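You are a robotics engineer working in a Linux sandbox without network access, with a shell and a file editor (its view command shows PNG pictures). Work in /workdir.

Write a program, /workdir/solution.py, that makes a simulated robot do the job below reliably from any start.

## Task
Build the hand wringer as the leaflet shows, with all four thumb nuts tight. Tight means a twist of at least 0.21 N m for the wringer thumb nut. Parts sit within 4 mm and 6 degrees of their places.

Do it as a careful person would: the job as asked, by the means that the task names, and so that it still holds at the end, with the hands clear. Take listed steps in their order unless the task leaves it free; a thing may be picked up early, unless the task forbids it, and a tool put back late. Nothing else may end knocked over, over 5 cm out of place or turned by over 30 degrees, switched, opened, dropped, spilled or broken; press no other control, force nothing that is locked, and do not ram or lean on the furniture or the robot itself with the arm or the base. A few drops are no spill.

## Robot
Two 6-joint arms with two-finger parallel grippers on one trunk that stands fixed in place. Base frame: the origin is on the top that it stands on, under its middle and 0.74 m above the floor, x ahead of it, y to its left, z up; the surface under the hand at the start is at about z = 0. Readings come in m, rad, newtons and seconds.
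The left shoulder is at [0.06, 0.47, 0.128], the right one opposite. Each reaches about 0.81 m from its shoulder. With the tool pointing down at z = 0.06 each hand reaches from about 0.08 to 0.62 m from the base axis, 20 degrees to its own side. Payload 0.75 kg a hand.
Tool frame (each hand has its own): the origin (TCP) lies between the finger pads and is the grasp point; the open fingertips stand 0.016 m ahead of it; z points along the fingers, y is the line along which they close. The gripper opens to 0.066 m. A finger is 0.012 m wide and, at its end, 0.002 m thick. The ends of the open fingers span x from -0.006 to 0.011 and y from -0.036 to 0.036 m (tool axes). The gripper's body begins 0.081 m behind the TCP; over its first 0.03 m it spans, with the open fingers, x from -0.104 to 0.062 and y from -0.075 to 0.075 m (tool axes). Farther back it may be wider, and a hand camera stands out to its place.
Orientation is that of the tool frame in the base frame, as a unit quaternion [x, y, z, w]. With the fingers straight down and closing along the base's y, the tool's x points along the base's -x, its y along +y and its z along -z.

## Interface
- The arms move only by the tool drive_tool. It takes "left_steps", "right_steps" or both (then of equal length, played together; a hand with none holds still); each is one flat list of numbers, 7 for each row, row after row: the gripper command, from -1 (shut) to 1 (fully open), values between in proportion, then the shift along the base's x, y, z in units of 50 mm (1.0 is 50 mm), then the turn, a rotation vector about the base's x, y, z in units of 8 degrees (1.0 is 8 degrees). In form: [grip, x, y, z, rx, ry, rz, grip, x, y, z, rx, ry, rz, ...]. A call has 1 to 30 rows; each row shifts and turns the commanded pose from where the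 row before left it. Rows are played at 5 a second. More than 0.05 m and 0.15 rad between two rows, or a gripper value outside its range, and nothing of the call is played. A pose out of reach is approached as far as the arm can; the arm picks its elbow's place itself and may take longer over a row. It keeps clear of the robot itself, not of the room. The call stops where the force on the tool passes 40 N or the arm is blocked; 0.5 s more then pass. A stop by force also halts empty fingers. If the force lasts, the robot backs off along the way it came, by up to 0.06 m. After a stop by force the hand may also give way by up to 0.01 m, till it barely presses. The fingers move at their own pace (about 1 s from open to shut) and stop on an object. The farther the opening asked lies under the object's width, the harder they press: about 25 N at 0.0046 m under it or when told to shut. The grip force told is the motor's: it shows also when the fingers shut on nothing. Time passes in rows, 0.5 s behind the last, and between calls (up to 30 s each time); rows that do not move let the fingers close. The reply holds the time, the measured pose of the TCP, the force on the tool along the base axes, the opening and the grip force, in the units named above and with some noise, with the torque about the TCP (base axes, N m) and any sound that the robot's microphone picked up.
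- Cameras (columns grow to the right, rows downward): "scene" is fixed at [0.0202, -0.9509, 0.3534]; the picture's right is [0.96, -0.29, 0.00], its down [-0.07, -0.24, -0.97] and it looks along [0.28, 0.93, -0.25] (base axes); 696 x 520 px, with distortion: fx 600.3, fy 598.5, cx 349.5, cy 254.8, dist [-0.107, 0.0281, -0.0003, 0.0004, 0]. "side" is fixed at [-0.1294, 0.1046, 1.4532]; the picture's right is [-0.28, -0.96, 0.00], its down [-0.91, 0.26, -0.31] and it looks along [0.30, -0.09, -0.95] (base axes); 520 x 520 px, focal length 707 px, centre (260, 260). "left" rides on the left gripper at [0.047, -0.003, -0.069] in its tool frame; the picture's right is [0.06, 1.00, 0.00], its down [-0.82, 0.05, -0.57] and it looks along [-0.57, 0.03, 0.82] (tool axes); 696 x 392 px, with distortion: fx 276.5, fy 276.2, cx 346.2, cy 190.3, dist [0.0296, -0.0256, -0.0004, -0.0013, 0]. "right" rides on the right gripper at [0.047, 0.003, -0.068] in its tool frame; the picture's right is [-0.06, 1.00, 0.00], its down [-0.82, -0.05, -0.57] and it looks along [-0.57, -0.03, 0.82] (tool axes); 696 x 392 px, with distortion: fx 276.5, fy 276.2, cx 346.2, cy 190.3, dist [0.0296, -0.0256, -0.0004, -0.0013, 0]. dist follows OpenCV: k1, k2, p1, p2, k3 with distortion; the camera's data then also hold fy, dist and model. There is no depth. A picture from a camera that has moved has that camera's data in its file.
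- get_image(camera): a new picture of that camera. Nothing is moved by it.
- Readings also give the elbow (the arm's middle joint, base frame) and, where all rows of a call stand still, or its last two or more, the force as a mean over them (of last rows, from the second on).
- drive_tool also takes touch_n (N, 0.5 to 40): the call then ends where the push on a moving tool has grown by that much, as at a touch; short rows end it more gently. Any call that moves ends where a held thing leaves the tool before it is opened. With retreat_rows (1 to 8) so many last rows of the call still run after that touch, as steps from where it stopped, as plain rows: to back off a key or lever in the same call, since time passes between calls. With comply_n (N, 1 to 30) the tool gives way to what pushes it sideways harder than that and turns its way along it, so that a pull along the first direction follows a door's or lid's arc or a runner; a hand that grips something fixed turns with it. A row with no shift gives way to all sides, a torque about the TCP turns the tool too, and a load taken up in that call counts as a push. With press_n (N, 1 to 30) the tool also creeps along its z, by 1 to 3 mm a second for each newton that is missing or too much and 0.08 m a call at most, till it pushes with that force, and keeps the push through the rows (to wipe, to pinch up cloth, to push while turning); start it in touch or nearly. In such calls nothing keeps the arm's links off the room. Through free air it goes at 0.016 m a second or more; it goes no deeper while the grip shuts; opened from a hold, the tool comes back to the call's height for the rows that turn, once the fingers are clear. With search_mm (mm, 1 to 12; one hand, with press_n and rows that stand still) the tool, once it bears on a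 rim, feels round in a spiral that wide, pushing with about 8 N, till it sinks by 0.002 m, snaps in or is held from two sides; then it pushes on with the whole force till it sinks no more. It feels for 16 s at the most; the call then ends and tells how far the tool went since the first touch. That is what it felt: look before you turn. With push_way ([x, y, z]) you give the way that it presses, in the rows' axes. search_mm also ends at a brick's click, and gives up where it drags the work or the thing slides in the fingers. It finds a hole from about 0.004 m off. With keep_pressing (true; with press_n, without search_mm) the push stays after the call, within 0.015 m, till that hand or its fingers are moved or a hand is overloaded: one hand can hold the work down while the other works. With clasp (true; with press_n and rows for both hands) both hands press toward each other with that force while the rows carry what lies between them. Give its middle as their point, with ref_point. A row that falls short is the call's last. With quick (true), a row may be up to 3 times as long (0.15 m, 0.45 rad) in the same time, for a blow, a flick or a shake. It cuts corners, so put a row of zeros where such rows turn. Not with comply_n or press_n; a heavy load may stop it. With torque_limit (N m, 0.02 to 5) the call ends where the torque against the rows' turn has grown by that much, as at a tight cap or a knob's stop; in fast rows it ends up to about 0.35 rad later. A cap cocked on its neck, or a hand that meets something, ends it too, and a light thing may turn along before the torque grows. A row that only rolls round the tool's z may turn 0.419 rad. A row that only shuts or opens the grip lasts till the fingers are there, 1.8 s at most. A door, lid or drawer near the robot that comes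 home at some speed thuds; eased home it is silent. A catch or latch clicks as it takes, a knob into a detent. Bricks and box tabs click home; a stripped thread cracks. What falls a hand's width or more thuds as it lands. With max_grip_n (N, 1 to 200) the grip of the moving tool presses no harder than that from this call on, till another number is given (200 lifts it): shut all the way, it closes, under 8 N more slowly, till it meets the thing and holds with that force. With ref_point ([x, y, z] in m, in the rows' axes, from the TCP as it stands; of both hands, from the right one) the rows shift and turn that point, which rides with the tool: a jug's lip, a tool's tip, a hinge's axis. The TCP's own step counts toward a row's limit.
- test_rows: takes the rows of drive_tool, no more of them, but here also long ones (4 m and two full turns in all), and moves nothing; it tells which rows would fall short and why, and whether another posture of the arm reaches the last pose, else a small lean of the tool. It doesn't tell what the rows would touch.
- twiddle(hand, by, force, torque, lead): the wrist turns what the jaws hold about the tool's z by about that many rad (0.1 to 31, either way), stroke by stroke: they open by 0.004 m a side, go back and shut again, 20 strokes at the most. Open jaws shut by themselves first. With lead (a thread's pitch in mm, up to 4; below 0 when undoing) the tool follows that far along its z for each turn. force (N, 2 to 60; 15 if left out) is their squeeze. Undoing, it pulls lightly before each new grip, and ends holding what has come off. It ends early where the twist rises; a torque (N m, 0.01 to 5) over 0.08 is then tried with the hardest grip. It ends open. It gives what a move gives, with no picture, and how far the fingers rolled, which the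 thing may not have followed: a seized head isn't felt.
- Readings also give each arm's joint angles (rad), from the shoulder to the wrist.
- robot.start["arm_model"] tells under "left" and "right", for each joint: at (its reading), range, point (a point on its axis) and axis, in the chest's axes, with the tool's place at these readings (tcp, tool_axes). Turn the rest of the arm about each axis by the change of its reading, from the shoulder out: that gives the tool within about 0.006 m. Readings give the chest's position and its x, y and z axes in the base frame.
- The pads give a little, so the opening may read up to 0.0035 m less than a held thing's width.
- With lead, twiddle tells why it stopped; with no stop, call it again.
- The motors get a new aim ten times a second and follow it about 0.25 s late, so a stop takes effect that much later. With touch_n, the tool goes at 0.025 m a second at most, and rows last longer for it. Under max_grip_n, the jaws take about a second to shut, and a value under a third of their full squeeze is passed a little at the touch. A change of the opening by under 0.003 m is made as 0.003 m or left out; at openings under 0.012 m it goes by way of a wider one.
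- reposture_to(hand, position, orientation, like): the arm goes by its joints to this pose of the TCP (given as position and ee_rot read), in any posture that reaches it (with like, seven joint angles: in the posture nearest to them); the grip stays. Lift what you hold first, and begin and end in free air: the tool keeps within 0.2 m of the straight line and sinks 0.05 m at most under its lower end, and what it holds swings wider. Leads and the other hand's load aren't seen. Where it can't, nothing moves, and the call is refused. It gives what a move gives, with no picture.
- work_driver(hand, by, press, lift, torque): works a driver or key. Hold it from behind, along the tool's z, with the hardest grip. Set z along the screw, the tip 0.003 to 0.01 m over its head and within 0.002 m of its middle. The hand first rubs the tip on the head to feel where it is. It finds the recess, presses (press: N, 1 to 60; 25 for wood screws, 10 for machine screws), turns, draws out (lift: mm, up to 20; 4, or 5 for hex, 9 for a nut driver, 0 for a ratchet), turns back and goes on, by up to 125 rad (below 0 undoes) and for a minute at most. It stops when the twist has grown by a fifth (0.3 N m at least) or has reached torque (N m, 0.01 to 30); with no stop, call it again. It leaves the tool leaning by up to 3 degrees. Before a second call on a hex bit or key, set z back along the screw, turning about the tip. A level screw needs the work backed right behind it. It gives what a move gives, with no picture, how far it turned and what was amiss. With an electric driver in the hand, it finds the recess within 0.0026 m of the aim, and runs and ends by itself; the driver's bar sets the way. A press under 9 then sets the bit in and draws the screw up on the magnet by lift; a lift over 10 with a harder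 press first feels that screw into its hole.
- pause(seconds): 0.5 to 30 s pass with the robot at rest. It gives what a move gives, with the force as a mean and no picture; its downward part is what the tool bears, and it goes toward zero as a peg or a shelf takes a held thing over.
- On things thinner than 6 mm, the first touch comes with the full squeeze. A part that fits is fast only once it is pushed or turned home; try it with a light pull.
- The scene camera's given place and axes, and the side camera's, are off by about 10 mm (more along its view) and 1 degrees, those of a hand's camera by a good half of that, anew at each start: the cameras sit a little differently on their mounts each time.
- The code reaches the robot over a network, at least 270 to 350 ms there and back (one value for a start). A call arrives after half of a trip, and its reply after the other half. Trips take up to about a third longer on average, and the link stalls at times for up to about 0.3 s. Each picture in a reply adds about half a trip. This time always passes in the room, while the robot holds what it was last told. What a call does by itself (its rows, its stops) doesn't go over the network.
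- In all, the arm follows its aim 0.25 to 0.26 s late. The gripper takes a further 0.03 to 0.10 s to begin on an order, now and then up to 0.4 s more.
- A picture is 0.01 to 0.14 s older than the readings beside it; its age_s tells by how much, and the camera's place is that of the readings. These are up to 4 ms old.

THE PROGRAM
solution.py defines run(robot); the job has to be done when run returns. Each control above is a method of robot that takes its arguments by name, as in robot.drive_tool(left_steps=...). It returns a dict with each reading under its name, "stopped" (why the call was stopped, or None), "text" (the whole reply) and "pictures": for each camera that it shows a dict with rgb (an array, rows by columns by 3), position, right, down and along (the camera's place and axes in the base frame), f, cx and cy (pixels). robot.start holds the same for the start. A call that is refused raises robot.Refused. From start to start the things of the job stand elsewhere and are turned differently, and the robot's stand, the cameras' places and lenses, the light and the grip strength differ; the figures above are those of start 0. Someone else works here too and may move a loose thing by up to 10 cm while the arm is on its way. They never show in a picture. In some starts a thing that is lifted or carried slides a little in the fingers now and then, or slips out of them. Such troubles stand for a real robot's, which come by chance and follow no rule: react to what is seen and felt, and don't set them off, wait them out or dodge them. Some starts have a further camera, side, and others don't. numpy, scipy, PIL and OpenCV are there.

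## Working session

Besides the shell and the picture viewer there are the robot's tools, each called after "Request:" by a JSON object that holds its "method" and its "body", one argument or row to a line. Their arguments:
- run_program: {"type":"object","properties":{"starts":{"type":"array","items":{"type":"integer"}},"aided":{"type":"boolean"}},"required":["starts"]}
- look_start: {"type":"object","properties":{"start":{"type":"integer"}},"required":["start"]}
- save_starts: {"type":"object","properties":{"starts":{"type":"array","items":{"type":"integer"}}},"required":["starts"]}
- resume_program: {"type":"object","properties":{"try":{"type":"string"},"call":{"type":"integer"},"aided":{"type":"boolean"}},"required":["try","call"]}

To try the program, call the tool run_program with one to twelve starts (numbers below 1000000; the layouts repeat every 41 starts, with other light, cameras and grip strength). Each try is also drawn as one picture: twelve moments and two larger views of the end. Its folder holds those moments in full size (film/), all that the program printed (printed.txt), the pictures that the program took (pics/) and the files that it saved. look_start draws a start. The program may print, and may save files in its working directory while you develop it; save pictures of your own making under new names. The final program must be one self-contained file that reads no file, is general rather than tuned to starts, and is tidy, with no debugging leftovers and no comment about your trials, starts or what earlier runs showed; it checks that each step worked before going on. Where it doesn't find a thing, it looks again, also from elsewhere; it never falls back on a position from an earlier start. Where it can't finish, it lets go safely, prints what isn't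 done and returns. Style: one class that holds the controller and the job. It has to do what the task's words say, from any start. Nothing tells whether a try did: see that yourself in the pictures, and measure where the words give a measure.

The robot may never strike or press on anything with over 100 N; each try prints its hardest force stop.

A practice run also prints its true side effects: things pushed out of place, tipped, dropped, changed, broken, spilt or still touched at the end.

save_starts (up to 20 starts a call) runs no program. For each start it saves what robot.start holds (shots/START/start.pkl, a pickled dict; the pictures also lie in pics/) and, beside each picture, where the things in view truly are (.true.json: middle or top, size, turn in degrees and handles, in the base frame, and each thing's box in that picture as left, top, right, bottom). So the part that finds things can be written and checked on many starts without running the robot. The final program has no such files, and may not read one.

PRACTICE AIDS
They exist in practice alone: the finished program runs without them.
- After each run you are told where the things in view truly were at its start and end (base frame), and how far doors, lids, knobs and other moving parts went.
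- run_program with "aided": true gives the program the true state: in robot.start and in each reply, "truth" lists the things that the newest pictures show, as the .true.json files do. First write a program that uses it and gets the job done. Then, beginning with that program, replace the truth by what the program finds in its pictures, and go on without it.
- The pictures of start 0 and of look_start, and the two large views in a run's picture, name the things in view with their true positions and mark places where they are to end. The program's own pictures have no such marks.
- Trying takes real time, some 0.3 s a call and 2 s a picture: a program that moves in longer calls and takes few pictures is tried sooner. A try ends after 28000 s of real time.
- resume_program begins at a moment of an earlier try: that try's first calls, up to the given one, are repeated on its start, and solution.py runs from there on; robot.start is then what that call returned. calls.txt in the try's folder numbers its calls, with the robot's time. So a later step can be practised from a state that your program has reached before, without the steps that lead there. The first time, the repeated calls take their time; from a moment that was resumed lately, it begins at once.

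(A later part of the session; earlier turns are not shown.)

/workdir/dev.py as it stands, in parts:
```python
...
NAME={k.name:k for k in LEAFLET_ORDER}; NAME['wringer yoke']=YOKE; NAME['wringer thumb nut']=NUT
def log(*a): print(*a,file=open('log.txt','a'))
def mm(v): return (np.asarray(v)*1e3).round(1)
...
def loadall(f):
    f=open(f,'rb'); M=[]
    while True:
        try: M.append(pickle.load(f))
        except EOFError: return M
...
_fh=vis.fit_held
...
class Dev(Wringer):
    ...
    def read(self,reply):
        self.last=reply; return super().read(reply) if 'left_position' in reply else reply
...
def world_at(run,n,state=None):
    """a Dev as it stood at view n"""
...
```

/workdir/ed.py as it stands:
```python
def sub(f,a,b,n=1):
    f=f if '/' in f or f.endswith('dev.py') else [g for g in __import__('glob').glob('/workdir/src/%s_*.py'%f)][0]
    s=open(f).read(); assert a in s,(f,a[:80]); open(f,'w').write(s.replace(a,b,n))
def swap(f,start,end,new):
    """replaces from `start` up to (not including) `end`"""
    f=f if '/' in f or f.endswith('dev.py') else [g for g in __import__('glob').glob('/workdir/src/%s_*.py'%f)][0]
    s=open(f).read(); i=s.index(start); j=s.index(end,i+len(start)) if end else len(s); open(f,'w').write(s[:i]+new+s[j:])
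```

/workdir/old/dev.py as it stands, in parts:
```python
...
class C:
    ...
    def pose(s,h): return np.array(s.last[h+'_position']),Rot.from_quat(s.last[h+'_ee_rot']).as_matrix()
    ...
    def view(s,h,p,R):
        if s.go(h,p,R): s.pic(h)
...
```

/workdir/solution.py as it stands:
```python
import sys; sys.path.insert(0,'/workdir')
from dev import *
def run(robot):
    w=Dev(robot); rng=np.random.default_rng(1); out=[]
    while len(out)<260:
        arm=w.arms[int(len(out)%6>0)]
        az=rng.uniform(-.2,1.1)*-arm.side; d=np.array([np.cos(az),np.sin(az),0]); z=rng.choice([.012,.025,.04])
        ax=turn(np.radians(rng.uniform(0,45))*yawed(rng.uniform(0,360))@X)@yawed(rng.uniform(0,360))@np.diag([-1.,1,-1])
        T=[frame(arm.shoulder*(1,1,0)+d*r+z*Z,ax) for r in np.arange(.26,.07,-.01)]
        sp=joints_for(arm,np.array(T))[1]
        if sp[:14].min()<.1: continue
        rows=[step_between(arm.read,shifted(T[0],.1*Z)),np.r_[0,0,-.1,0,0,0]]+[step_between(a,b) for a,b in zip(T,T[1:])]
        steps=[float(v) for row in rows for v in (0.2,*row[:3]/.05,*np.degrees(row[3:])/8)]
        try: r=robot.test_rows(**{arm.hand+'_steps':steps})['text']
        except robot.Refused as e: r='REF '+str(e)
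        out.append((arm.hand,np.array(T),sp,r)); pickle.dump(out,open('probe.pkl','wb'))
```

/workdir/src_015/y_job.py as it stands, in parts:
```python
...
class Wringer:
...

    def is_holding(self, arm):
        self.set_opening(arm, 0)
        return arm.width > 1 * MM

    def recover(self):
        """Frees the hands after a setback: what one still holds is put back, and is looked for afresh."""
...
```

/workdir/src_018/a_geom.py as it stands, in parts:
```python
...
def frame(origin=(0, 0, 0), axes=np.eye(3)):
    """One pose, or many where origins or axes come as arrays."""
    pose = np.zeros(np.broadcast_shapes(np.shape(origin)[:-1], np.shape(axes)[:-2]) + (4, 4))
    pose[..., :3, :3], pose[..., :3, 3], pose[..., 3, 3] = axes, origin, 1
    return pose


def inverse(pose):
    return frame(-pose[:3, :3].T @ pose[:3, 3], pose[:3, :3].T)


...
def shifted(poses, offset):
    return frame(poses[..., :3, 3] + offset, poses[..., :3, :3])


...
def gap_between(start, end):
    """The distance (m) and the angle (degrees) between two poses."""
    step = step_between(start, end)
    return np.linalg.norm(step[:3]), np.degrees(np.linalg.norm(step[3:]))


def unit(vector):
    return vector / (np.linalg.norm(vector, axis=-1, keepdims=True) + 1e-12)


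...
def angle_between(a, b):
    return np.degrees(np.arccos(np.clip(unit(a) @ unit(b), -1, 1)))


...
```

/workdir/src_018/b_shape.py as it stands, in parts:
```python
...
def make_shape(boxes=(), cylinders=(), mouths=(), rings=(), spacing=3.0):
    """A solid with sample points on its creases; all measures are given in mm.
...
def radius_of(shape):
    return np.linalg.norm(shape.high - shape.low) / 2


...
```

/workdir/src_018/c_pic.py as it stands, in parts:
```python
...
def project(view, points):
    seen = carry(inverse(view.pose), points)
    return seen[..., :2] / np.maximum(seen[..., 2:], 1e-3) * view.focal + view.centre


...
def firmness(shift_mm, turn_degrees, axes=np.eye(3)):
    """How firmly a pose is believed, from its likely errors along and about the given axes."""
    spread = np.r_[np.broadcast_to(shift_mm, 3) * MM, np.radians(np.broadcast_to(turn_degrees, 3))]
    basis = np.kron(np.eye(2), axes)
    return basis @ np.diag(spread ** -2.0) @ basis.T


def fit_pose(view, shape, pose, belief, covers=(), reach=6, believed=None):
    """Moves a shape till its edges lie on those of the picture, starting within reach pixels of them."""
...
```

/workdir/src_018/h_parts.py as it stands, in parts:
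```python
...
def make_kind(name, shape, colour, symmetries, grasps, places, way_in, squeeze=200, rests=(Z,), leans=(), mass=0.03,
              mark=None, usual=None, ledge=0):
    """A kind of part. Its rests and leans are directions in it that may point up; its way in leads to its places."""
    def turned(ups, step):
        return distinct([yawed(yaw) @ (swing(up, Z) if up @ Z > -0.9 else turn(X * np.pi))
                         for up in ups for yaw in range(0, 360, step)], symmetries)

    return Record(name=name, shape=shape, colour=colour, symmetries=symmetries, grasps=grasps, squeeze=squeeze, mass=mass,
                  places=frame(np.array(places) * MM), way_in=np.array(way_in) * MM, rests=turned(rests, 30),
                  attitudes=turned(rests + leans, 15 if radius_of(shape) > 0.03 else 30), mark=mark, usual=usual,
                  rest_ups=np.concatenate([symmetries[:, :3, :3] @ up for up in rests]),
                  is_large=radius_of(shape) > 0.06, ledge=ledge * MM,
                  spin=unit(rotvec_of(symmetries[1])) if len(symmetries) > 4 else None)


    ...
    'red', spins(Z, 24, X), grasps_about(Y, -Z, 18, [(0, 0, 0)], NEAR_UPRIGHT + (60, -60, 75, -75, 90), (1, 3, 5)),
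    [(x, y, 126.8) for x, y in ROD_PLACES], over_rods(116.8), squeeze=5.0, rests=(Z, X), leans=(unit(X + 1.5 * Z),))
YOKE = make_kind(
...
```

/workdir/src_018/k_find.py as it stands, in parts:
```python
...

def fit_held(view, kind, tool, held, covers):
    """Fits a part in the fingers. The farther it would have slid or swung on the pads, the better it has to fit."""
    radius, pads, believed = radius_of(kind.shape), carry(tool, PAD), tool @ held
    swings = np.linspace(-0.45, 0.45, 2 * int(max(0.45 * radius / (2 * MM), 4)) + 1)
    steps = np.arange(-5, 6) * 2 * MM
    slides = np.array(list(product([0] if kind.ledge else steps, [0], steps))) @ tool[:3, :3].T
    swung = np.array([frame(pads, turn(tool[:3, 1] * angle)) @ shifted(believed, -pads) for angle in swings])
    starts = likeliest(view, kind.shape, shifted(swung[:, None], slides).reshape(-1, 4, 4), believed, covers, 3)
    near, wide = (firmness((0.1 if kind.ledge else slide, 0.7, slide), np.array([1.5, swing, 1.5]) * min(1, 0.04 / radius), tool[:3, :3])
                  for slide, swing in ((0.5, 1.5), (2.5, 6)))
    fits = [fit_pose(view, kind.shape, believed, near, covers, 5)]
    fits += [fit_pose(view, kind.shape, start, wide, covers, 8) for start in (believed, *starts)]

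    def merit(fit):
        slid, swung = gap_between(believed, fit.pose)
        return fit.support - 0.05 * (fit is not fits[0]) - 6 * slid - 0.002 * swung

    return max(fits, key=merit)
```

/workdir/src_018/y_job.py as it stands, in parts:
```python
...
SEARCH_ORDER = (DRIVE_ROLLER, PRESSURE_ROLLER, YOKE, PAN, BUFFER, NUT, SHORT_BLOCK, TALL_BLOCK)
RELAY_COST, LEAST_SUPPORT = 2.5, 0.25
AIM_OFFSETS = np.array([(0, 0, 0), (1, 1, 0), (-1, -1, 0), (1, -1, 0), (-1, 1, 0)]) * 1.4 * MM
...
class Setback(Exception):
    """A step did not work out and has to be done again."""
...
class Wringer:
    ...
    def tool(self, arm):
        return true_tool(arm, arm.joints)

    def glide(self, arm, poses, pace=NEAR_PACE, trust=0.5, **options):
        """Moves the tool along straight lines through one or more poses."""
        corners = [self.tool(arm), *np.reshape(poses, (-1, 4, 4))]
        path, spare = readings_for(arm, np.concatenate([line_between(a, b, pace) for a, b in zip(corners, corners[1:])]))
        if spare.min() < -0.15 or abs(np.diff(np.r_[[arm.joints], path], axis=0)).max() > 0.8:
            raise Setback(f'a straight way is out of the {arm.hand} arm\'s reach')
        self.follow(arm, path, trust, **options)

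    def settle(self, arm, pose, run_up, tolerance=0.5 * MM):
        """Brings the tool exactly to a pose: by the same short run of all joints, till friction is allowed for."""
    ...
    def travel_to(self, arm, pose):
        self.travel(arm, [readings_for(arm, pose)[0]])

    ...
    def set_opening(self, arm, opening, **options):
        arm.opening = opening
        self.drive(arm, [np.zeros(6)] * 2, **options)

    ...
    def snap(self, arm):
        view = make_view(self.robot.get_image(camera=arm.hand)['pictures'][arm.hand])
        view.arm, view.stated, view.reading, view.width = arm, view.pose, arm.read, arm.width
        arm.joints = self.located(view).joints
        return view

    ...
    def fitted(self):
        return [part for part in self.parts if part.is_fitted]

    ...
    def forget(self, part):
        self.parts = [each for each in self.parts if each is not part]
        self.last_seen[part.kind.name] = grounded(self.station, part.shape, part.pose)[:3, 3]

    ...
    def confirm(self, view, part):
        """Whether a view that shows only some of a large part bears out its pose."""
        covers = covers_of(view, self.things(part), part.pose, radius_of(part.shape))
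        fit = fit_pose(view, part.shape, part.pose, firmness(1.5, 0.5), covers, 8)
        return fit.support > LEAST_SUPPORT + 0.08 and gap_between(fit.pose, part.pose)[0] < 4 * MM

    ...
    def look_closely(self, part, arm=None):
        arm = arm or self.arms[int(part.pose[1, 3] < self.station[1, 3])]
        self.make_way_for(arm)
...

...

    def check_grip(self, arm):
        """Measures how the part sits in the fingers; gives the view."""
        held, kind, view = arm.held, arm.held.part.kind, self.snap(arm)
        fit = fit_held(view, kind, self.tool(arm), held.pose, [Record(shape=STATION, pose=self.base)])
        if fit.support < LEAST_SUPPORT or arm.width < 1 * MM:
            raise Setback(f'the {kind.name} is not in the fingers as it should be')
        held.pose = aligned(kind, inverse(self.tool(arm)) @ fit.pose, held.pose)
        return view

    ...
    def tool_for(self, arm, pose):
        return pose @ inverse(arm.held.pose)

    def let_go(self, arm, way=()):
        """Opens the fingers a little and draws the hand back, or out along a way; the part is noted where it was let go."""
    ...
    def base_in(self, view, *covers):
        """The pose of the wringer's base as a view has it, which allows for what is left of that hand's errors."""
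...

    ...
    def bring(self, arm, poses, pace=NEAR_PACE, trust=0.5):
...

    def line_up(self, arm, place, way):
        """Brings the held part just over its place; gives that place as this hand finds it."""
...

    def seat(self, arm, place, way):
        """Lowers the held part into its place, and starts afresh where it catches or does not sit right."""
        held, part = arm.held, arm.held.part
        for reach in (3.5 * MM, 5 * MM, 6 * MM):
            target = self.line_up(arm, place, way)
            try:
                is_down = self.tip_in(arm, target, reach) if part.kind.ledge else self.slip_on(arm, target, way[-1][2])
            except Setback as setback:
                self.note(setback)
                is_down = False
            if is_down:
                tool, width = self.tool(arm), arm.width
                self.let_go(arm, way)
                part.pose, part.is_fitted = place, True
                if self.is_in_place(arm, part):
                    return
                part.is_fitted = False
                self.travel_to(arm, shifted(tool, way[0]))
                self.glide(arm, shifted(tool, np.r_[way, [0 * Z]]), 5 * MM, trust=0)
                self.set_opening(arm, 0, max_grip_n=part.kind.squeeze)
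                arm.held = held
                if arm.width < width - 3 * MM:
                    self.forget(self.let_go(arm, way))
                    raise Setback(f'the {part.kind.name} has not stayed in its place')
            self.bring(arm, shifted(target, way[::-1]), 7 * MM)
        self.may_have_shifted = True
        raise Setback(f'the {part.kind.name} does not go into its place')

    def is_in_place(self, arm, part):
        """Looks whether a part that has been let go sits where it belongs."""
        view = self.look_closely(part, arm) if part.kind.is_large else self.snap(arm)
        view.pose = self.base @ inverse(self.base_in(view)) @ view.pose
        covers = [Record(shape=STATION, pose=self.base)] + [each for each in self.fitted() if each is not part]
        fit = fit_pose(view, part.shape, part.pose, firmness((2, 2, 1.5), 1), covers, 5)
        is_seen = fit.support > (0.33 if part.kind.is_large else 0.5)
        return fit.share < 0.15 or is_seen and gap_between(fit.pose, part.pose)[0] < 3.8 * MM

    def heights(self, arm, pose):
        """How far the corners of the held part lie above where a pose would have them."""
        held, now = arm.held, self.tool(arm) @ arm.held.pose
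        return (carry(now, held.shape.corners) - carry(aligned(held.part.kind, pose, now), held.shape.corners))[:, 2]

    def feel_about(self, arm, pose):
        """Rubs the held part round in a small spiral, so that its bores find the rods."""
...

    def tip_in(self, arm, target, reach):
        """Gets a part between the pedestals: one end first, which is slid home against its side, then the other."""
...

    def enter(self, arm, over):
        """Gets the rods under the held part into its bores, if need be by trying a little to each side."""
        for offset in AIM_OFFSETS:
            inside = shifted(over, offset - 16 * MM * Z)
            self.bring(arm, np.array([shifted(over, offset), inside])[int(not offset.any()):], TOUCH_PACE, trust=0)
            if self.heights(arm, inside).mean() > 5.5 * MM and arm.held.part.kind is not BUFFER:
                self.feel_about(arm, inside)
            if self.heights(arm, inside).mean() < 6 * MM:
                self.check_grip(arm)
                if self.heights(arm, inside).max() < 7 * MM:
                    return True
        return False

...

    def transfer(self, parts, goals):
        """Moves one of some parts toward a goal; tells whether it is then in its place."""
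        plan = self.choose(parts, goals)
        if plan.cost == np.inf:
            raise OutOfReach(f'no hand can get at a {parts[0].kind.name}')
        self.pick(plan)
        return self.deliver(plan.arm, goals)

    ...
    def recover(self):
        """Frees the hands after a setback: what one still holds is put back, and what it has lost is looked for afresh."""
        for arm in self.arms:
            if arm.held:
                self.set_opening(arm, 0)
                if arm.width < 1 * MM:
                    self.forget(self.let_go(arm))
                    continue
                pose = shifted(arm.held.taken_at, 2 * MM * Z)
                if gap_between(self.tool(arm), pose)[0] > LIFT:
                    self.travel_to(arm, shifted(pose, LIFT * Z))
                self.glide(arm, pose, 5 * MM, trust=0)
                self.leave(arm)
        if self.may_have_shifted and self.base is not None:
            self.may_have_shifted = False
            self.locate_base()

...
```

```bash
cd /workdir; python - <<'E'
from ed import *
sub('h',"""              mark=None, usual=None, ledge=0):
    \"\"\"A kind of part. Its rests and leans are directions in it that may point up; its way in leads to its places.\"\"\"""",
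"""              mark=None, usual=None, ledge=0, squash=0.0):
    \"\"\"A kind of part. Its rests and leans are directions in it that may point up; its way in leads to its places.

    Its ledge is how deep it goes in between the pedestals, and its squash the share by which the fingers flatten it.\"\"\"""")
sub('h',"is_large=radius_of(shape) > 0.06, ledge=ledge * MM,","is_large=radius_of(shape) > 0.06, ledge=ledge * MM, squash=squash,")
sub('h',"squeeze=5.0, rests=(Z, X), leans","squeeze=5.0, squash=0.055, rests=(Z, X), leans")
sub('k',"""def fit_held(view, kind, tool, held, covers):""","""def flattening(view, point, share):
    \"\"\"A view that shows what lies at a point flattened by a share between the fingers, which close across the picture.\"\"\"
    scale = 1 - share * np.array([1, -0.15])
    return Record(**{**vars(view), 'focal': view.focal * scale, 'centre': view.centre + (1 - scale) * (project(view, point) - view.centre)})


def fit_held(view, kind, tool, held, covers):""")
sub('k',"""    swings = np.linspace(-0.45""","""    view = flattening(view, believed[:3, 3], kind.squash)
    swings = np.linspace(-0.45""")
E
cat > w6.py <<'E'
# buffer + local rod fit in aim and entered views
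from dev import *
import dev,sys,glob,re
ROD=make_shape([],[((0,0,-31.4),2,3.9,60)],rings=[((0,0,-21.1),3.9),((0,0,0),2.95)],spacing=2)
out=[];ims=[]
for d in sorted(glob.glob('runs/018_start*')):
    L=open(d+'/log.txt').read().split('\n'); run=d[5:]; on=False; B=None
    F=loadall(d+'/fits.pkl')
    for i,l in enumerate(L):
        if l.startswith(' plan'): on='rubber' in l
        if not on: continue
        if l.startswith('  aim'): tag='aim'; n=int(re.search(r'v(\d+)',l).group(1)); B=[f[3] for f in F if f[0]==n and f[1]=='aim'][0]; ent=False
        elif l.startswith('  entry'): ent=True; continue
        elif l.startswith('  entered'): ent=False; continue
        elif l.startswith('  grip') and B is not None and ent: tag='ent'; n=int(re.search(r'v(\d+)',l).group(1))
        else: continue
        w,A,v=world_at(run,n); k=sum(p.kind is BUFFER for p in w.fitted())
        H=[f for f in F if f[0]==n and f[1].startswith('held')][-1]
        f=dev._fh(v,BUFFER,v.tool,inverse(v.tool)@H[3],[Record(shape=STATION,pose=w.base)])
        cov=[Record(shape=BUFFER.shape,pose=f.pose)]
        R=B@frame(np.r_[ROD_PLACES[k],ROD_TOP]*MM)
        r=fit_pose(v,ROD,R,firmness((1.5,1.5,1),.3),cov+w.fitted(),3.5)
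        ax=np.c_[unit(v.tool[:3,0]*(1,1,0)),unit(v.tool[:3,1]*(1,1,0)),Z]
        up=f.pose[:3,2]*np.sign(f.pose[2,2]); bot=f.pose[:3,3]-9.8*MM*up
        cv=np.linalg.inv(r.firmness+firmness((1.5,1.5,1),.3))[:3,:3]; sd=np.sqrt(np.diag(ax.T@cv@ax))
        T=[t for t in v.truth if NAME.get(t['name']) is BUFFER]; t=min(T,key=lambda t:np.linalg.norm(np.array(t['centre'])-f.pose[:3,3]))
        print(run[9:].ljust(2),tag,'v%d'%n,v.hand[0],'%.2f'%f.support,'ray%3.0f'%angle_between(f.pose[:3,3]-v.pose[:3,3],-Z),'rod %.2f/%.2f'%(r.support,r.share),'d',mm((r.pose[:3,3]-R[:3,3])@ax),'sd',mm(sd),
              *(['bot-rod',mm((bot-r.pose[:3,3])@ax),'tilt%2.0f'%angle_between(up,Z),'Tz %.0f'%(t['centre'][2]*1e3-9.8-175.4)] if tag=='ent' else []))
E
python w6.py | sed 's/  */ /g' | awk 'NR<=110'
```

```text
13 aim v74 l 0.80 ray 15 rod 0.57/0.90 d [ 0. -0.1 0. ] sd [0.1 0.1 0.9]
13 aim v75 l 0.78 ray 15 rod 0.54/0.91 d [ 0.1 0.1 -0.1] sd [0.1 0.1 1. ]
13 ent v76 l 0.65 ray 14 rod 0.48/0.33 d [ 0.1 0. -0.1] sd [0.3 0.2 1. ] bot-rod [ 0.6 -0.1 -0.6] tilt 3 Tz -1
13 ent v77 l 0.68 ray 10 rod 0.47/0.37 d [ 0.1 -0.1 -0.1] sd [0.2 0.2 0.9] bot-rod [ 0.8 0.7 -7.3] tilt 1 Tz -7
13 aim v82 l 0.78 ray 8 rod 0.51/0.98 d [-0. -0. 0.2] sd [0.1 0.1 1. ]
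13 ent v83 l 0.58 ray 8 rod 0.41/0.29 d [-0. -0.3 0.1] sd [0.2 0.2 1. ] bot-rod [-0.5 -0. -9.9] tilt 1 Tz -6
13 aim v94 r 0.81 ray 5 rod 0.68/0.63 d [-0. 0. 0.] sd [0.1 0.1 0.9]
13 ent v95 r 0.67 ray 5 rod 0.56/0.64 d [ 0.3 0. -0. ] sd [0.1 0.1 0.9] bot-rod [ 0.3 -0.1 -7.5] tilt 3 Tz -7
13 aim v100 r 0.83 ray 10 rod 0.82/1.00 d [ 0.1 -0.1 0.1] sd [0.1 0.1 1. ]
13 ent v101 r 0.63 ray 10 rod 0.57/0.42 d [ 0.5 -0. 0.1] sd [0.2 0.1 1. ] bot-rod [-1.9 -0.8 -6.6] tilt 5 Tz -6
14 aim v82 l 0.86 ray 14 rod 0.76/0.97 d [ 0. -0. 0.1] sd [0.1 0.1 0.9]
14 ent v83 l 0.71 ray 13 rod 0.45/0.25 d [-0.2 -0. -0. ] sd [0.3 0.2 1. ] bot-rod [ 0.2 -0.5 -7.5] tilt 0 Tz -7
14 aim v88 l 0.82 ray 11 rod 0.42/0.20 d [ 0.1 0.2 -0. ] sd [0.3 0.3 1. ]
14 ent v89 l 0.71 ray 12 rod 0.61/0.25 d [-0.2 -0.3 0.1] sd [0.3 0.2 1. ] bot-rod [-0.2 1. -6.3] tilt 2 Tz -6
14 aim v94 r 0.84 ray 18 rod 0.64/0.98 d [ 0. 0. -0.] sd [0.1 0.1 0.9]
14 aim v95 r 0.79 ray 18 rod 0.67/0.96 d [0. 0. 0.] sd [0.1 0.1 0.9]
14 ent v96 r 0.71 ray 17 rod 0.49/0.23 d [0.1 0. 0. ] sd [0.4 0.2 1. ] bot-rod [ 0.6 -0.6 -8.2] tilt 1 Tz -8
14 aim v101 r 0.87 ray 10 rod 0.57/0.23 d [ 0.1 -0. 0. ] sd [0.2 0.2 1. ]
14 ent v102 r 0.73 ray 10 rod 0.52/0.28 d [-0.1 -0. 0. ] sd [0.2 0.2 1. ] bot-rod [ 0.5 -1. -7.6] tilt 1 Tz -7
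18 aim v335 r 0.81 ray 13 rod 0.66/0.07 d [-0. 0. -0.] sd [0.5 0.6 1. ]
18 ent v336 r 0.72 ray 13 rod 0.51/0.23 d [ 0.8 -0. 0.1] sd [0.4 0.2 1. ] bot-rod [-1.2 -0.7 -4.1] tilt 1 Tz -5
18 aim v341 r 0.92 ray 12 rod 0.63/0.88 d [ 0.1 -0. 0.1] sd [0.2 0.2 1. ]
18 ent v342 r 0.70 ray 13 rod 0.51/0.28 d [ 0.7 -0.2 0.1] sd [0.3 0.2 1. ] bot-rod [-1.2 -0.9 -7.8] tilt 1 Tz -9
18 aim v344 r 0.81 ray 14 rod 0.71/0.88 d [0. 0. 0.1] sd [0.1 0.1 1. ]
18 ent v345 r 0.73 ray 12 rod 0.62/0.24 d [ 0.2 -0.1 0. ] sd [0.3 0.2 1. ] bot-rod [ 0.3 -1. -11.4] tilt 0 Tz -12
19 aim v82 r 0.79 ray 19 rod 0.70/0.72 d [-0.1 -0. 0. ] sd [0.3 0.2 1. ]
19 aim v83 r 0.75 ray 19 rod 0.57/0.48 d [-0.3 0.2 -0. ] sd [0.4 0.3 1. ]
19 ent v84 r 0.70 ray 20 rod 0.61/0.25 d [-0.1 -0.2 0. ] sd [0.4 0.2 1. ] bot-rod [-0.1 0. -9.4] tilt 1 Tz -8
19 aim v89 r 0.79 ray 19 rod 0.70/0.94 d [-0. 0. 0.1] sd [0.2 0.1 1. ]
19 ent v90 r 0.59 ray 19 rod 0.49/0.25 d [-0.1 -0.4 -0. ] sd [0.4 0.3 1. ] bot-rod [-0. -0.4 -8.4] tilt 1 Tz -6
19 aim v95 r 0.73 ray 12 rod 0.66/0.89 d [-0.1 0.1 0.1] sd [0.1 0.1 1. ]
19 ent v96 r 0.75 ray 12 rod 0.28/0.34 d [0.2 0.1 0. ] sd [0.3 0.3 1. ] bot-rod [ 0.6 -0.2 -7.9] tilt 0 Tz -8
19 aim v106 r 0.85 ray 20 rod 0.55/0.50 d [-0.1 0.1 0.1] sd [0.4 0.2 1. ]
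19 ent v107 r 0.77 ray 20 rod 0.42/0.25 d [ 0.2 0.2 -0.1] sd [0.4 0.3 1. ] bot-rod [-0.7 0.2 -8.5] tilt 3 Tz -10
2 aim v98 l 0.78 ray 8 rod 0.56/1.00 d [ 0.1 -0.2 0. ] sd [0.2 0.2 1. ]
2 ent v99 l 0.69 ray 9 rod 0.52/0.30 d [-0.6 0.2 -0. ] sd [0.2 0.2 1. ] bot-rod [ 0.7 -0.9 -3.8] tilt 3 Tz -0
2 aim v101 l 0.31 ray 12 rod 0.06/0.97 d [-0.1 0. 0. ] sd [0.5 0.4 1. ]
2 ent v102 l 0.22 ray 2 rod 0.42/0.94 d [-0.1 0.4 0. ] sd [0.2 0.2 1. ] bot-rod [-1. -0.3 -9.3] tilt 0 Tz 34
2 ent v103 l 0.26 ray 2 rod 0.37/0.55 d [0.2 0. 0. ] sd [0.3 0.3 1. ] bot-rod [-0.6 -1.7 20.3] tilt 1 Tz 63
2 ent v106 l 0.76 ray 15 rod 0.00/0.00 d [0. 0. 0.] sd [1.5 1.5 1. ] bot-rod [ 156.3 293.2 -129.7] tilt 0 Tz -126
2 ent v107 l 0.76 ray 15 rod 0.42/0.98 d [-0.3 0. -0. ] sd [0.2 0.2 1. ] bot-rod [15.2 1.2 17.5] tilt 0 Tz 20
2 aim v107 l 0.76 ray 15 rod 0.43/0.98 d [-0.2 0.2 -0. ] sd [0.2 0.2 1. ]
2 ent v108 l 0.68 ray 16 rod 0.36/0.32 d [0.2 0.3 0. ] sd [0.4 0.2 1. ] bot-rod [-3.1 -1.6 -2.8] tilt 4 Tz -0
2 aim v110 l 0.34 ray 9 rod 0.32/0.62 d [-1.3 -0.4 -0. ] sd [0.4 0.6 1. ]
2 ent v111 l 0.27 ray 13 rod 0.10/0.38 d [ 0.3 -0.3 0.1] sd [0.7 0.3 1. ] bot-rod [-1.3 -0.6 -5.4] tilt 1 Tz -1
2 aim v120 l 0.82 ray 17 rod 0.59/0.98 d [0.4 0.6 0.1] sd [0.2 0.2 1. ]
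2 ent v121 l 0.68 ray 16 rod 0.48/0.30 d [-0.2 0. -0. ] sd [0.4 0.2 1. ] bot-rod [-2.5 -2.3 -3.3] tilt 3 Tz -0
21 aim v74 l 0.85 ray 5 rod 0.38/0.83 d [-0. -0.1 -0. ] sd [0.2 0.2 1. ]
21 ent v75 l 0.71 ray 4 rod 0.54/0.71 d [ 0.3 -0.1 0. ] sd [0.2 0.2 0.9] bot-rod [ 0.9 0.1 -4.3] tilt 3 Tz -5
21 aim v78 l 0.70 ray 8 rod 0.40/0.36 d [-0.5 0.1 -0. ] sd [0.2 0.2 1. ]
21 ent v79 l 0.78 ray 6 rod 0.53/0.59 d [ 0. -0.4 0. ] sd [0.2 0.1 1. ] bot-rod [ 2.2 1.1 -4.9] tilt 6 Tz -6
21 aim v88 l 0.72 ray 30 rod 0.37/0.86 d [-0. -0.2 -0.1] sd [0.3 0.2 1. ]
21 ent v89 l 0.59 ray 32 rod 0.34/0.44 d [-0.1 0.4 0.1] sd [0.6 0.2 1. ] bot-rod [ 3.7 -4.1 1.2] tilt 0 Tz -0
21 ent v90 l 0.64 ray 35 rod 0.52/0.32 d [ 0.5 0.4 -0. ] sd [0.5 0.2 1. ] bot-rod [ 1.3 0.2 -5.4] tilt 8 Tz -7
21 aim v91 l 0.61 ray 46 rod 0.56/0.82 d [0.4 0.2 0.3] sd [0.4 0.1 0.9]
21 ent v92 l 0.59 ray 49 rod 0.52/0.45 d [-0.1 0.2 0.2] sd [0.6 0.2 0.9] bot-rod [ 2.6 0.1 -2.3] tilt28 Tz -5
21 ent v93 l 0.35 ray 78 rod 0.73/0.44 d [0.5 0.4 0.4] sd [0.8 0.1 0.5] bot-rod [-1.5 -1. -7.6] tilt 0 Tz -5
21 aim v94 l 0.68 ray 83 rod 0.29/0.27 d [-0.4 -0. 0. ] sd [0.8 0.3 0.8]
21 ent v95 l 0.73 ray 83 rod 0.31/0.32 d [ 0.2 0.5 -0.4] sd [1.2 0.2 0.5] bot-rod [ 1.6 -1.3 -8.9] tilt 3 Tz 10
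21 aim v125 l 0.70 ray 30 rod 0.43/0.88 d [-0.1 -0. -0. ] sd [0.3 0.2 0.9]
21 ent v126 l 0.60 ray 31 rod 0.55/0.35 d [ 0.8 -0.2 -0.1] sd [0.5 0.2 1. ] bot-rod [ 0.3 -0.3 -3.6] tilt 2 Tz -5
21 aim v131 r 0.71 ray 69 rod 0.77/0.81 d [0.3 0.1 0.2] sd [0.8 0.4 0.5]
21 ent v132 r 0.71 ray 69 rod 0.79/0.40 d [0.5 0.1 0.1] sd [0.9 0.1 0.6] bot-rod [ -0.3 -0.1 -10.1] tilt 1 Tz -10
21 aim v134 r 0.71 ray 69 rod 0.76/0.80 d [0.3 0.1 0.1] sd [0.8 0.4 0.5]
21 ent v135 r 0.73 ray 67 rod 0.71/0.42 d [0.2 0. 0.3] sd [0.9 0.1 0.6] bot-rod [ 0.5 0.8 -8.3] tilt 0 Tz -9
21 aim v137 r 0.69 ray 68 rod 0.75/0.81 d [0.2 0.1 0.1] sd [0.8 0.4 0.5]
21 ent v138 r 0.65 ray 65 rod 0.74/0.41 d [0.2 0.2 0.3] sd [0.8 0.1 0.6] bot-rod [ -0. 0. -11.7] tilt 1 Tz -12
21 aim v144 r 0.70 ray 77 rod 0.73/0.79 d [0.2 0.1 0.1] sd [0.9 0.4 0.4]
21 ent v145 r 0.67 ray 78 rod 0.74/0.45 d [ 0.1 -0. -0.2] sd [0.9 0.1 0.5] bot-rod [ 3.3 0.5 -4.2] tilt 5 Tz -6
21 aim v147 r 0.64 ray 84 rod 0.78/0.76 d [0.6 0.3 0. ] sd [0.8 0.4 0.3]
21 ent v148 r 0.45 ray 90 rod 0.55/0.71 d [ 0.2 0.5 -0.1] sd [0.5 0.1 0.2] bot-rod [-6.7 1.3 0.8] tilt 5 Tz -1
21 aim v149 r 0.53 ray 96 rod 0.73/0.68 d [-0.6 -0.1 -0.5] sd [0.9 0.2 0.2]
21 ent v150 r 0.00 ray 97 rod 0.23/0.48 d [-0. 0. -0.1] sd [1.2 0.2 0.3] bot-rod [ 0.8 0.1 -8.4] tilt 0 Tz -7
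25 aim v103 l 0.85 ray 4 rod 0.47/0.19 d [ 0.1 -0. -0. ] sd [0.3 0.4 1. ]
25 ent v104 l 0.71 ray 2 rod 0.62/0.82 d [-0.1 -0.4 0.1] sd [0.1 0.1 0.9] bot-rod [ 0.1 -0.1 -6.6] tilt 1 Tz -10
25 aim v106 l 0.76 ray 5 rod 0.61/0.17 d [-0.3 -0.9 0. ] sd [0.2 0.2 1. ]
25 ent v107 l 0.74 ray 3 rod 0.64/0.82 d [ 0.1 -0.2 0.1] sd [0.1 0.1 0.9] bot-rod [ 0.1 -0.4 -7.4] tilt 1 Tz -10
25 aim v112 r 0.76 ray 3 rod 0.60/0.25 d [-0.1 0. -0. ] sd [0.4 0.3 1. ]
25 ent v113 r 0.75 ray 3 rod 0.49/0.56 d [ 0.3 -0.2 0.1] sd [0.2 0.2 1. ] bot-rod [-0.4 -0.2 -5.6] tilt 2 Tz -6
25 aim v118 r 0.74 ray 25 rod 0.63/0.86 d [0.1 0. 0.2] sd [0.3 0.3 0.9]
25 ent v119 r 0.65 ray 25 rod 0.64/0.26 d [ 0.7 0.3 -0.2] sd [0.5 0.3 0.9] bot-rod [-1.2 -1.1 -7.2] tilt 1 Tz -6
25 aim v124 r 0.66 ray 70 rod 0.57/0.41 d [0.3 0.1 0.3] sd [0.8 0.1 0.8]
25 ent v125 r 0.70 ray 72 rod 0.74/0.42 d [0.4 0.3 0.2] sd [1. 0.2 0.6] bot-rod [ 0.3 -0.4 -10.5] tilt 1 Tz -11
35 aim v91 l 0.85 ray 11 rod 0.64/0.87 d [-0. 0. 0.1] sd [0.1 0.2 0.9]
35 ent v92 l 0.67 ray 11 rod 0.45/0.25 d [0.2 0.3 0. ] sd [0.3 0.2 1. ] bot-rod [-0.2 -0.9 -5.7] tilt 1 Tz -6
35 aim v97 l 0.76 ray 1 rod 0.46/1.00 d [-0. 0. 0.] sd [0.2 0.2 1. ]
35 ent v98 l 0.74 ray 2 rod 0.72/0.93 d [ 0.1 -0.1 -0.2] sd [0.1 0.1 0.9] bot-rod [-0.2 -1. -6.7] tilt 1 Tz -6
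35 aim v103 r 0.70 ray 7 rod 0.40/0.96 d [-0. -0.2 0.1] sd [0.2 0.2 1. ]
35 ent v104 r 0.60 ray 8 rod 0.47/0.40 d [ 0. 0.3 -0. ] sd [0.2 0.2 1. ] bot-rod [ 0. -0.3 -9.4] tilt 1 Tz -6
35 aim v109 r 0.74 ray 15 rod 0.49/0.88 d [-0. -0.8 0.1] sd [0.2 0.2 1. ]
35 aim v110 r 0.64 ray 15 rod 0.49/0.89 d [-0.1 -0.7 0.1] sd [0.2 0.2 1. ]
35 ent v111 r 0.61 ray 14 rod 0.35/0.28 d [-0.1 -0.1 -0. ] sd [0.4 0.3 1. ] bot-rod [ 0.5 0.1 -9. ] tilt 2 Tz -9
4 aim v79 l 0.78 ray 8 rod 0.60/0.96 d [-0. -0. 0.1] sd [0.1 0.1 1. ]
4 ent v80 l 0.63 ray 8 rod 0.56/0.38 d [-0.2 -0.1 0. ] sd [0.2 0.2 1. ] bot-rod [-0.1 -0.1 -7.2] tilt 1 Tz -5
4 aim v82 l 0.78 ray 8 rod 0.45/0.96 d [-0. 0. 0.] sd [0.2 0.2 1. ]
4 ent v83 l 0.65 ray 8 rod 0.62/0.28 d [-0.2 0.2 0.1] sd [0.2 0.2 1. ] bot-rod [-0.5 -0.3 -8.6] tilt 1 Tz -7
4 aim v85 l 0.74 ray 9 rod 0.52/1.00 d [-0. 0. 0.1] sd [0.2 0.1 1. ]
4 aim v90 r 0.83 ray 9 rod 0.00/0.00 d [-0. -0.3 -0.1] sd [1.5 1.5 1. ]
4 ent v91 r 0.73 ray 8 rod 0.54/0.39 d [-0.2 -0. -0. ] sd [0.2 0.2 1. ] bot-rod [ 0. -0.1 -6.6] tilt 1 Tz -7
4 aim v96 r 0.80 ray 1 rod 0.53/0.64 d [-0. 0.3 0.1] sd [0.2 0.2 1. ]
4 ent v97 r 0.68 ray 1 rod 0.36/1.00 d [-0.2 -0.4 0. ] sd [0.2 0.2 1. ] bot-rod [-0.2 0.1 -7.9] tilt 1 Tz -5
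4 aim v102 r 0.79 ray 22 rod 0.66/0.86 d [ 0.2 0.2 -0. ] sd [0.2 0.1 0.9]
4 ent v103 r 0.75 ray 23 rod 0.50/0.28 d [-0.4 -0.1 0.1] sd [0.5 0.3 1. ] bot-rod [-0.1 -0.6 -8.9] tilt 1 Tz -8
4 aim v120 r 0.74 ray 31 rod 0.54/0.87 d [ 0. -0.1 0. ] sd [0.3 0.1 0.9]
4 ent v121 r 0.63 ray 31 rod 0.67/0.34 d [ 0.2 -0.3 -0.2] sd [0.5 0.3 0.9] bot-rod [-0.9 0.4 -8.2] tilt 2 Tz -7
5 aim v82 l 0.81 ray 16 rod 0.55/0.91 d [-0.1 -0.1 -0.1] sd [0.1 0.1 1. ]
5 ent v83 l 0.67 ray 16 rod 0.47/0.20 d [ 0.4 0.2 -0. ] sd [0.4 0.2 1. ] bot-rod [ -0.4 -0.1 -10.1] tilt 1 Tz -8
5 aim v88 l 0.79 ray 9 rod 0.44/0.25 d [-0. 0. 0.] sd [0.3 0.2 1. ]
5 ent v89 l 0.78 ray 10 rod 0.56/0.35 d [ 0.4 -0.1 -0. ] sd [0.3 0.2 1. ] bot-rod [ 0.5 1. -6.4] tilt 2 Tz -8
5 aim v94 r 0.82 ray 15 rod 0.69/0.87 d [ 0. 0.1 -0. ] sd [0.2 0.1 1. ]
```

```bash
cd /workdir; cat > w7.py <<'E'
from dev import *
import glob,re,collections
S=collections.defaultdict(list); A=collections.defaultdict(list); G=collections.defaultdict(list)
for d in sorted(glob.glob('runs/018_start*')):
    F=loadall(d+'/fits.pkl'); L=open(d+'/log.txt').read()
    for n,l,name,P in F:
        if l.startswith('inplace'):
            m=re.search(r'inplace v%d (\w+) (\S+) share (\S+)'%n,L); S[name].append('%s/%s%s'%(m.group(2)[2:],m.group(3)[2:],'' if m.group(1)=='True' else '!'))
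        if l.startswith('held'): G[name].append(float(l[5:]))
        if l=='aim' and d[-1] in '459':
            w,a,v=world_at(d[5:],n); f=fit_pose(v,STATION,w.base,firmness(2,.25),w.fitted()+[Record(shape=a.held.shape,pose=v.tool@a.held.pose)],5)
            g=fit_pose(v,STATION,shifted(w.base,(.012,.015,0)),firmness(2,.25),w.fitted()+[Record(shape=a.held.shape,pose=v.tool@a.held.pose)],5)
            A[a.held.part.kind.name].append((f.support,g.support))
for k in S: print(k,' '.join(sorted(S[k])[:14]),'n',len(S[k]))
for k in A: print(k,'base',np.percentile(np.array(A[k])[:,0],[0,10,50]),'wrong',np.percentile(np.array(A[k])[:,1],[50,90,100]))
for k in G: print(k,'grip',np.sort(G[k])[:10],np.median(G[k]))
E
python w7.py; cat w4.py
```

```text
drip pan 47/86 54/92 54/95 56/94 57/95 59/86 60/91 60/94 64/00 64/00 65/86 66/87 n 12
drive roller 20/85! 55/86 58/85 58/86 60/81 60/87 60/88 62/85 65/83 66/87 66/87 67/88 68/85 n 13
tall bearing block 62/11 74/70 74/73 75/74 76/09 76/71 76/72 76/73 77/73 78/69 78/71 78/72 79/72 80/13 n 24
pressure roller 57/93 58/89 60/97 61/97 62/93 63/92 63/95 63/96 67/92 70/96 77/92 78/98 n 12
short bearing block 70/78 76/62 76/73 77/66 77/75 80/65 80/68 81/63 82/61 82/63 82/67 83/55 83/61 83/69 n 24
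rubber buffer 00/00 38/63! 48/62! 55/52 58/56 60/65 62/63 63/46 64/60 65/58 65/61 67/54 69/53 69/64 n 41
yoke 65/82 67/82 69/81 72/82 72/84 73/80 73/80 73/83 74/83 n 9
thumb nut 50/89 66/94 71/00 72/92 74/00 74/79 74/85 74/90 75/91 75/91 75/92 76/91 76/92 76/92 n 42
drip pan base [0.417 0.533 0.663] wrong [0.215 0.241 0.248]
drive roller base [0.491 0.532 0.592] wrong [0.181 0.255 0.338]
tall bearing block base [0.575 0.582 0.626] wrong [0.221 0.249 0.26 ]
pressure roller base [0.421 0.451 0.545] wrong [0.212 0.258 0.26 ]
short bearing block base [0.548 0.559 0.603] wrong [0.221 0.259 0.273]
rubber buffer base [0.417 0.513 0.609] wrong [0.226 0.313 0.415]
yoke base [0.507 0.532 0.625] wrong [0.173 0.23  0.248]
thumb nut base [0.42  0.533 0.589] wrong [0.237 0.355 0.429]
drip pan grip [0.3  0.34 0.35 0.35 0.36 0.36 0.37 0.37 0.37 0.37] 0.46
drive roller grip [0.53 0.57 0.58 0.58 0.59 0.6  0.62 0.62 0.63 0.64] 0.67
tall bearing block grip [0.5  0.55 0.61 0.62 0.63 0.64 0.64 0.66 0.66 0.67] 0.75
pressure roller grip [0.5  0.51 0.54 0.56 0.59 0.6  0.62 0.62 0.62 0.63] 0.65
short bearing block grip [0.52 0.56 0.69 0.7  0.7  0.71 0.71 0.71 0.72 0.74] 0.82
rubber buffer grip [0.   0.   0.   0.   0.   0.13 0.16 0.2  0.22 0.23] 0.72
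yoke grip [0.59 0.62 0.63 0.67 0.68 0.68 0.68 0.68 0.69 0.69] 0.73
thumb nut grip [0.56 0.59 0.61 0.61 0.61 0.62 0.62 0.62 0.63 0.63] 0.71
from dev import *
import sys
P=np.array([.1533,-.1318,.01]); ims=[]
for n in range(12,60):
    v=loadview(f'runs/018_start18/view{n:03d}.pkl'); c=project(v,P)
    if carry(inverse(v.pose),P)[2]>0 and 0<c[0]<696 and 0<c[1]<392 and np.linalg.norm(P-v.pose[:3,3])<.42:
        w,A,v=world_at('018_18',n)
        f=search_part(v,TALL_BLOCK,w.station,P,.02,w.things())
        g=hunting_ground(v,TALL_BLOCK,w.station,w.things(),None); near=np.linalg.norm(g.ground-P,axis=-1)<.04
        print(n,c.round(),'d %.2f'%np.linalg.norm(P-v.pose[:3,3]),'rating %.2f sup %.2f share %.2f'%(f.rating,f.support,f.share),mm(f.pose[:3,3]),'hint %.3f max %.3f'%(g.hints[near].max() if near.any() else -1,g.hints.max()))
        im=draw(v,[(visible_edges(v,TALL_BLOCK.shape,f.pose).pixels,(0,255,0))],1); l=(likeness_of(v,'tan')*255).astype(np.uint8)
        if len(ims)<6: ims.append(np.vstack([im,np.dstack([l]*3)]))
cv2.imwrite('/tmp/o.png',cv2.resize(tile(ims,3),None,fx=.8,fy=.8,interpolation=cv2.INTER_AREA))
```

```bash
cd /workdir; python - <<'E'
from ed import *
# ---- seating
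swap('y',"    def seat(self, arm, place, way):","    def heights(self, arm, pose):",'''    def seat(self, arm, place, way):
        """Lowers the held part into its place, and starts afresh where it catches or does not sit right."""
        part = arm.held.part
        for reach in (3.5 * MM, 5 * MM, 6 * MM):
            target = self.line_up(arm, place, way)
            try:
                is_down = self.tip_in(arm, target, reach) if part.kind.ledge else self.slip_on(arm, target, way[-1][2])
            except Setback:
                if self.is_holding(arm):
                    self.lift_off(arm, target, way)
                    raise
                is_down = True
            if is_down and self.release(arm, place, way):
                return
            self.lift_off(arm, target, way)
        self.may_have_shifted = True
        raise Setback(f'the {part.kind.name} does not go into its place')

    def lift_off(self, arm, target, way):
        """Takes the held part back out along its way in, without turning it."""
        self.glide(arm, shifted(self.tool(arm), way[::-1] - Z * (self.tool(arm) @ arm.held.pose - target)[2, 3]), 7 * MM)

    def release(self, arm, place, way):
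        """Lets go of a part in its place and tells whether it sits right; if not, it is gripped again."""
        held, part, tool, width = arm.held, arm.held.part, self.tool(arm), arm.width
        self.let_go(arm, way)
        part.pose, part.is_fitted, opening = place, True, arm.opening
        if self.is_in_place(arm, part):
            return True
        part.is_fitted = False
        if width > 1 * MM:
            arm.opening = opening
            self.travel_to(arm, shifted(tool, way[0]))
            self.glide(arm, shifted(tool, np.r_[way, [0 * Z]]), 5 * MM, trust=0)
            self.set_opening(arm, 0, max_grip_n=part.kind.squeeze)
            arm.held = held
            if arm.width > width - 3 * MM:
                return False
            self.let_go(arm, way)
        self.forget(part)
        raise Setback(f'the {part.kind.name} has not stayed in its place')

    def shows_in_place(self, view, part):
        view.pose = self.base @ inverse(self.base_in(view)) @ view.pose
        covers = [Record(shape=STATION, pose=self.base)] + [each for each in self.fitted() if each is not part]
        fit = fit_pose(view, part.shape, part.pose, firmness((2, 2, 1.5), 1), covers, 5)
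        is_seen = fit.share > 0.08 and fit.support > (0.33 if part.kind.is_large else 0.46)
        return is_seen and gap_between(fit.pose, part.pose)[0] < 3.8 * MM

    def is_in_place(self, arm, part):
        """Looks whether a part that has been let go sits where it belongs, if need be from a second side."""
        return (not part.kind.is_large and self.shows_in_place(self.snap(arm), part)
                or self.shows_in_place(self.look_closely(part, arm), part))

''')
swap('y',"    def enter(self, arm, over):","    def transfer(self, parts, goals):",'''    def sinks_to(self, arm, pose, pace):
        """Lowers the held part to a pose; tells whether the hand has followed, if need be after feeling about."""
        self.bring(arm, pose, pace, trust=0)
        if self.heights(arm, pose).mean() > 5.5 * MM and not arm.held.part.kind.squash:
            self.feel_about(arm, pose)
        return self.heights(arm, pose).mean() < 7.5 * MM

    def enter(self, arm, over):
        """Gets the rods under the held part into its bores, if need be by trying a little to each side; gives how deep.

        A soft part may slide in the fingers when it catches, so it has to show twice that it goes along."""
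        depths = np.array([16, 22] if arm.held.part.kind.squash else [16]) * MM
        for offset in AIM_OFFSETS:
            if offset.any():
                self.lift_off(arm, over, np.array([4 * MM * Z]))
                self.check_grip(arm)
                self.settle(arm, self.tool_for(arm, shifted(over, offset)), 8 * MM * Z)
            for inside in shifted(over, offset - depths[:, None] * Z):
                if not self.sinks_to(arm, inside, TOUCH_PACE):
                    break
                self.check_grip(arm)
                if self.heights(arm, inside).max() > 7.5 * MM:
                    break
            else:
                return depths[-1]
        return 0

    def slip_on(self, arm, target, height):
        """Lowers the held part over the rods in stages and presses it down; tells whether it has got there."""
        depth = self.enter(arm, shifted(target, height * Z))
        levels = np.linspace(height - depth, -3 * MM, int(height / 0.026) + 2)[1:]
        if not depth or not all(self.sinks_to(arm, shifted(target, level * Z), 5 * MM) for level in levels):
            return False
        self.check_grip(arm)
        return self.heights(arm, target).mean() < 4 * MM

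''')
sub('y',"""                self.set_opening(arm, 0)
                if arm.width < 1 * MM:
                    self.forget(self.let_go(arm))""","""                if not self.is_holding(arm):
                    self.forget(self.let_go(arm))""")
sub('y',"""    def check_grip(self, arm):""","""    def is_holding(self, arm):
        self.set_opening(arm, 0)
        return arm.width > 1 * MM

    def check_grip(self, arm):""")
sub('y',"if fit.support < LEAST_SUPPORT or arm.width < 1 * MM:","if fit.support < (0.25 if kind.is_large else 0.4) or arm.width < 1 * MM:")
sub('y',"fit.support > LEAST_SUPPORT + 0.08 and","fit.support > 0.33 and")
sub('y',"RELAY_COST, LEAST_SUPPORT = 2.5, 0.25","RELAY_COST = 2.5")
E
grep -n "lowered False" -B4 runs/018_start{13,14,25}/log.txt | grep -v ' t=' | cut -c1-150 | sed 's/  */ /g' | head -60
```

```text
runs/018_start13/log.txt-204- FEEL [ 0.8 -0.4 9.9] [-0.3 -0.6 -0. ] -> [ 0.8 -0.5 9.5] [ 0.3 -0.5 -0.1]
runs/018_start13/log.txt:205: lowered False [ 0.8 -0.5 6.5] [ 0.3 -0.5 -0.1]
--
runs/018_start13/log.txt-354- FEEL [1.3 0.2 8.4] [ 0.1 -0.7 -0.2] -> [1. 0.1 7.9] [ 0.6 -0.6 0. ]
runs/018_start13/log.txt-355- view 67 crept [-0.1 0.2 -0.1]
runs/018_start13/log.txt-356- grip v67r 0.77 share 0.38 [ 0.1 0. -0.1] [-0.1 0.6 0. ] T[-0.5 -1. 0.5] t1
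runs/018_start13/log.txt:357: lowered False [1. 0.2 5.1] [ 0.6 -1.4 -0.1]
--
runs/018_start13/log.txt-410- entered False [-0.7 1.5 6.6] [-0.4 -0.5 0.1] calls 5
runs/018_start13/log.txt:411: lowered False [-0.7 1.5 46.2] [-0.4 -0.5 0.1]
--
runs/018_start14/log.txt-384- FEEL [ 1.1 -0.2 10. ] [ 0.5 -0.6 -0.2] -> [ 1. -0.4 9.7] [ 0.6 -0.6 -0.1]
runs/018_start14/log.txt:385: lowered False [ 1. -0.4 6.7] [ 0.6 -0.6 -0.1]
--
runs/018_start14/log.txt-508- entered False [-0.3 0.7 7.6] [ 0.6 -0.9 -0.1] calls 5
runs/018_start14/log.txt:509: lowered False [-0.3 0.7 47.2] [ 0.6 -0.9 -0.1]
--
runs/018_start25/log.txt-339- view 68 crept [ 0.2 -0.3 0.3]
runs/018_start25/log.txt-340- grip v68l 0.62 share 0.34 [ 0. -0.1 -0.3] [ 0. -0.2 -0.1] T[-2. 5.1 -1.7] t4
runs/018_start25/log.txt:341: lowered False [2.3 0.3 6.9] [-0.4 -0.9 0. ]
--
runs/018_start25/log.txt-356- view 70 crept [ 0. -0.1 0. ]
runs/018_start25/log.txt-357- grip v70l 0.60 share 0.34 [ 0. -0. -0.] [-0. -0.1 0. ] T[-1.7 4.9 -1.5] t4
runs/018_start25/log.txt:358: lowered False [1.2 1.1 7.4] [-0.4 -0.8 -0.1]
--
runs/018_start25/log.txt-373- view 72 crept [ 0.3 -0.3 0. ]
runs/018_start25/log.txt-374- grip v72l 0.68 share 0.34 [ 0. -0. -0.4] [-0.2 -1.7 0.4] T[-2.5 4.9 -1.3] t5
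runs/018_start25/log.txt:375: lowered False [3. 1.2 8.1] [ 1.5 -1.4 -0.4]
--
runs/018_start25/log.txt-416- view 79 crept [-0.1 -0.3 -0.1]
runs/018_start25/log.txt-417- grip v79l 0.65 share 0.40 [-0. 0.1 0.2] [-0. 0.4 0. ] T[-1.3 4.2 -0.2] t5
runs/018_start25/log.txt:418: lowered False [ 0.7 -3. 4.7] [-1.3 -0.8 0. ]
--
runs/018_start25/log.txt-509- FEEL [0.8 0.6 8.5] [ 0.6 -0.4 -0. ] -> [0.7 0.7 8.5] [ 0.6 -0.7 0.2]
runs/018_start25/log.txt-510- view 93 crept [0. 0.3 0.1]
runs/018_start25/log.txt-511- grip v93r 0.80 share 0.62 [-0. -0. -0.2] [-0.2 -0.7 0.2] T[ 0.5 6. -0.5] t2
runs/018_start25/log.txt:512: lowered False [0.7 0.9 5.7] [ 0.8 -1.3 -0. ]
--
runs/018_start25/log.txt-532- FEEL [0.3 0.4 8.6] [ 0.7 -0.6 0.1] -> [0.6 0.6 8.7] [ 1. -0.9 0. ]
runs/018_start25/log.txt-533- view 96 crept [-0.3 0.1 0.1]
runs/018_start25/log.txt-534- grip v96r 0.75 share 0.65 [-0. 0. 0.] [-0.1 -0.2 0. ] T[ 0.8 6.2 -0.9] t2
runs/018_start25/log.txt:535: lowered False [0.3 0.8 5.8] [ 1. -1. 0.1]
--
runs/018_start25/log.txt-588- view 105 crept [ 0.1 -0.2 0.2]
runs/018_start25/log.txt-589- grip v105l 0.77 share 0.48 [ 0.8 -0. -1. ] [0.3 2.4 0.2] T[-3.6 8.2 -2.2] t0
runs/018_start25/log.txt:590: lowered False [ 1.9 -0.5 4.1] [-3. -0.5 0.2]
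```

```bash
cd /workdir; cat > w8.py <<'E'
import glob,re,sys,collections
R=collections.defaultdict(list)
for d in sorted(glob.glob('runs/%s_start*'%sys.argv[1])):
    st=0
    for l in open(d+'/log.txt'):
        if l.startswith(' plan'): k=l.split()[1]
        if l.startswith('  entry'): st=0
        v=[[float(x) for x in m.split()] for m in re.findall(r'\[([-\d. ]+)\]',l)]
        if l.startswith('  FEEL'): R[k,'feel%d'%st].append('%.0f>%.0f'%(v[0][2],v[2][2]))
        if l.startswith('  entered'): st=1; R[k,'ent'+l.split()[1]].append(v[0][2])
        if l.startswith('  lowered'): R[k,'low'+l.split()[1]].append(v[0][2])
for k in sorted(R): print(*k,len(R[k]),*sorted(R[k])[::-1][:16])
E
python w8.py 018
```

```text
Traceback (most recent call last):
  File "/workdir/w8.py", line 8, in <module>
    v=[[float(x) for x in m.split()] for m in re.findall(r'\[([-\d. ]+)\]',l)]
        ~~~~~^^^
ValueError: could not convert string to float: '0.0.0.'
```

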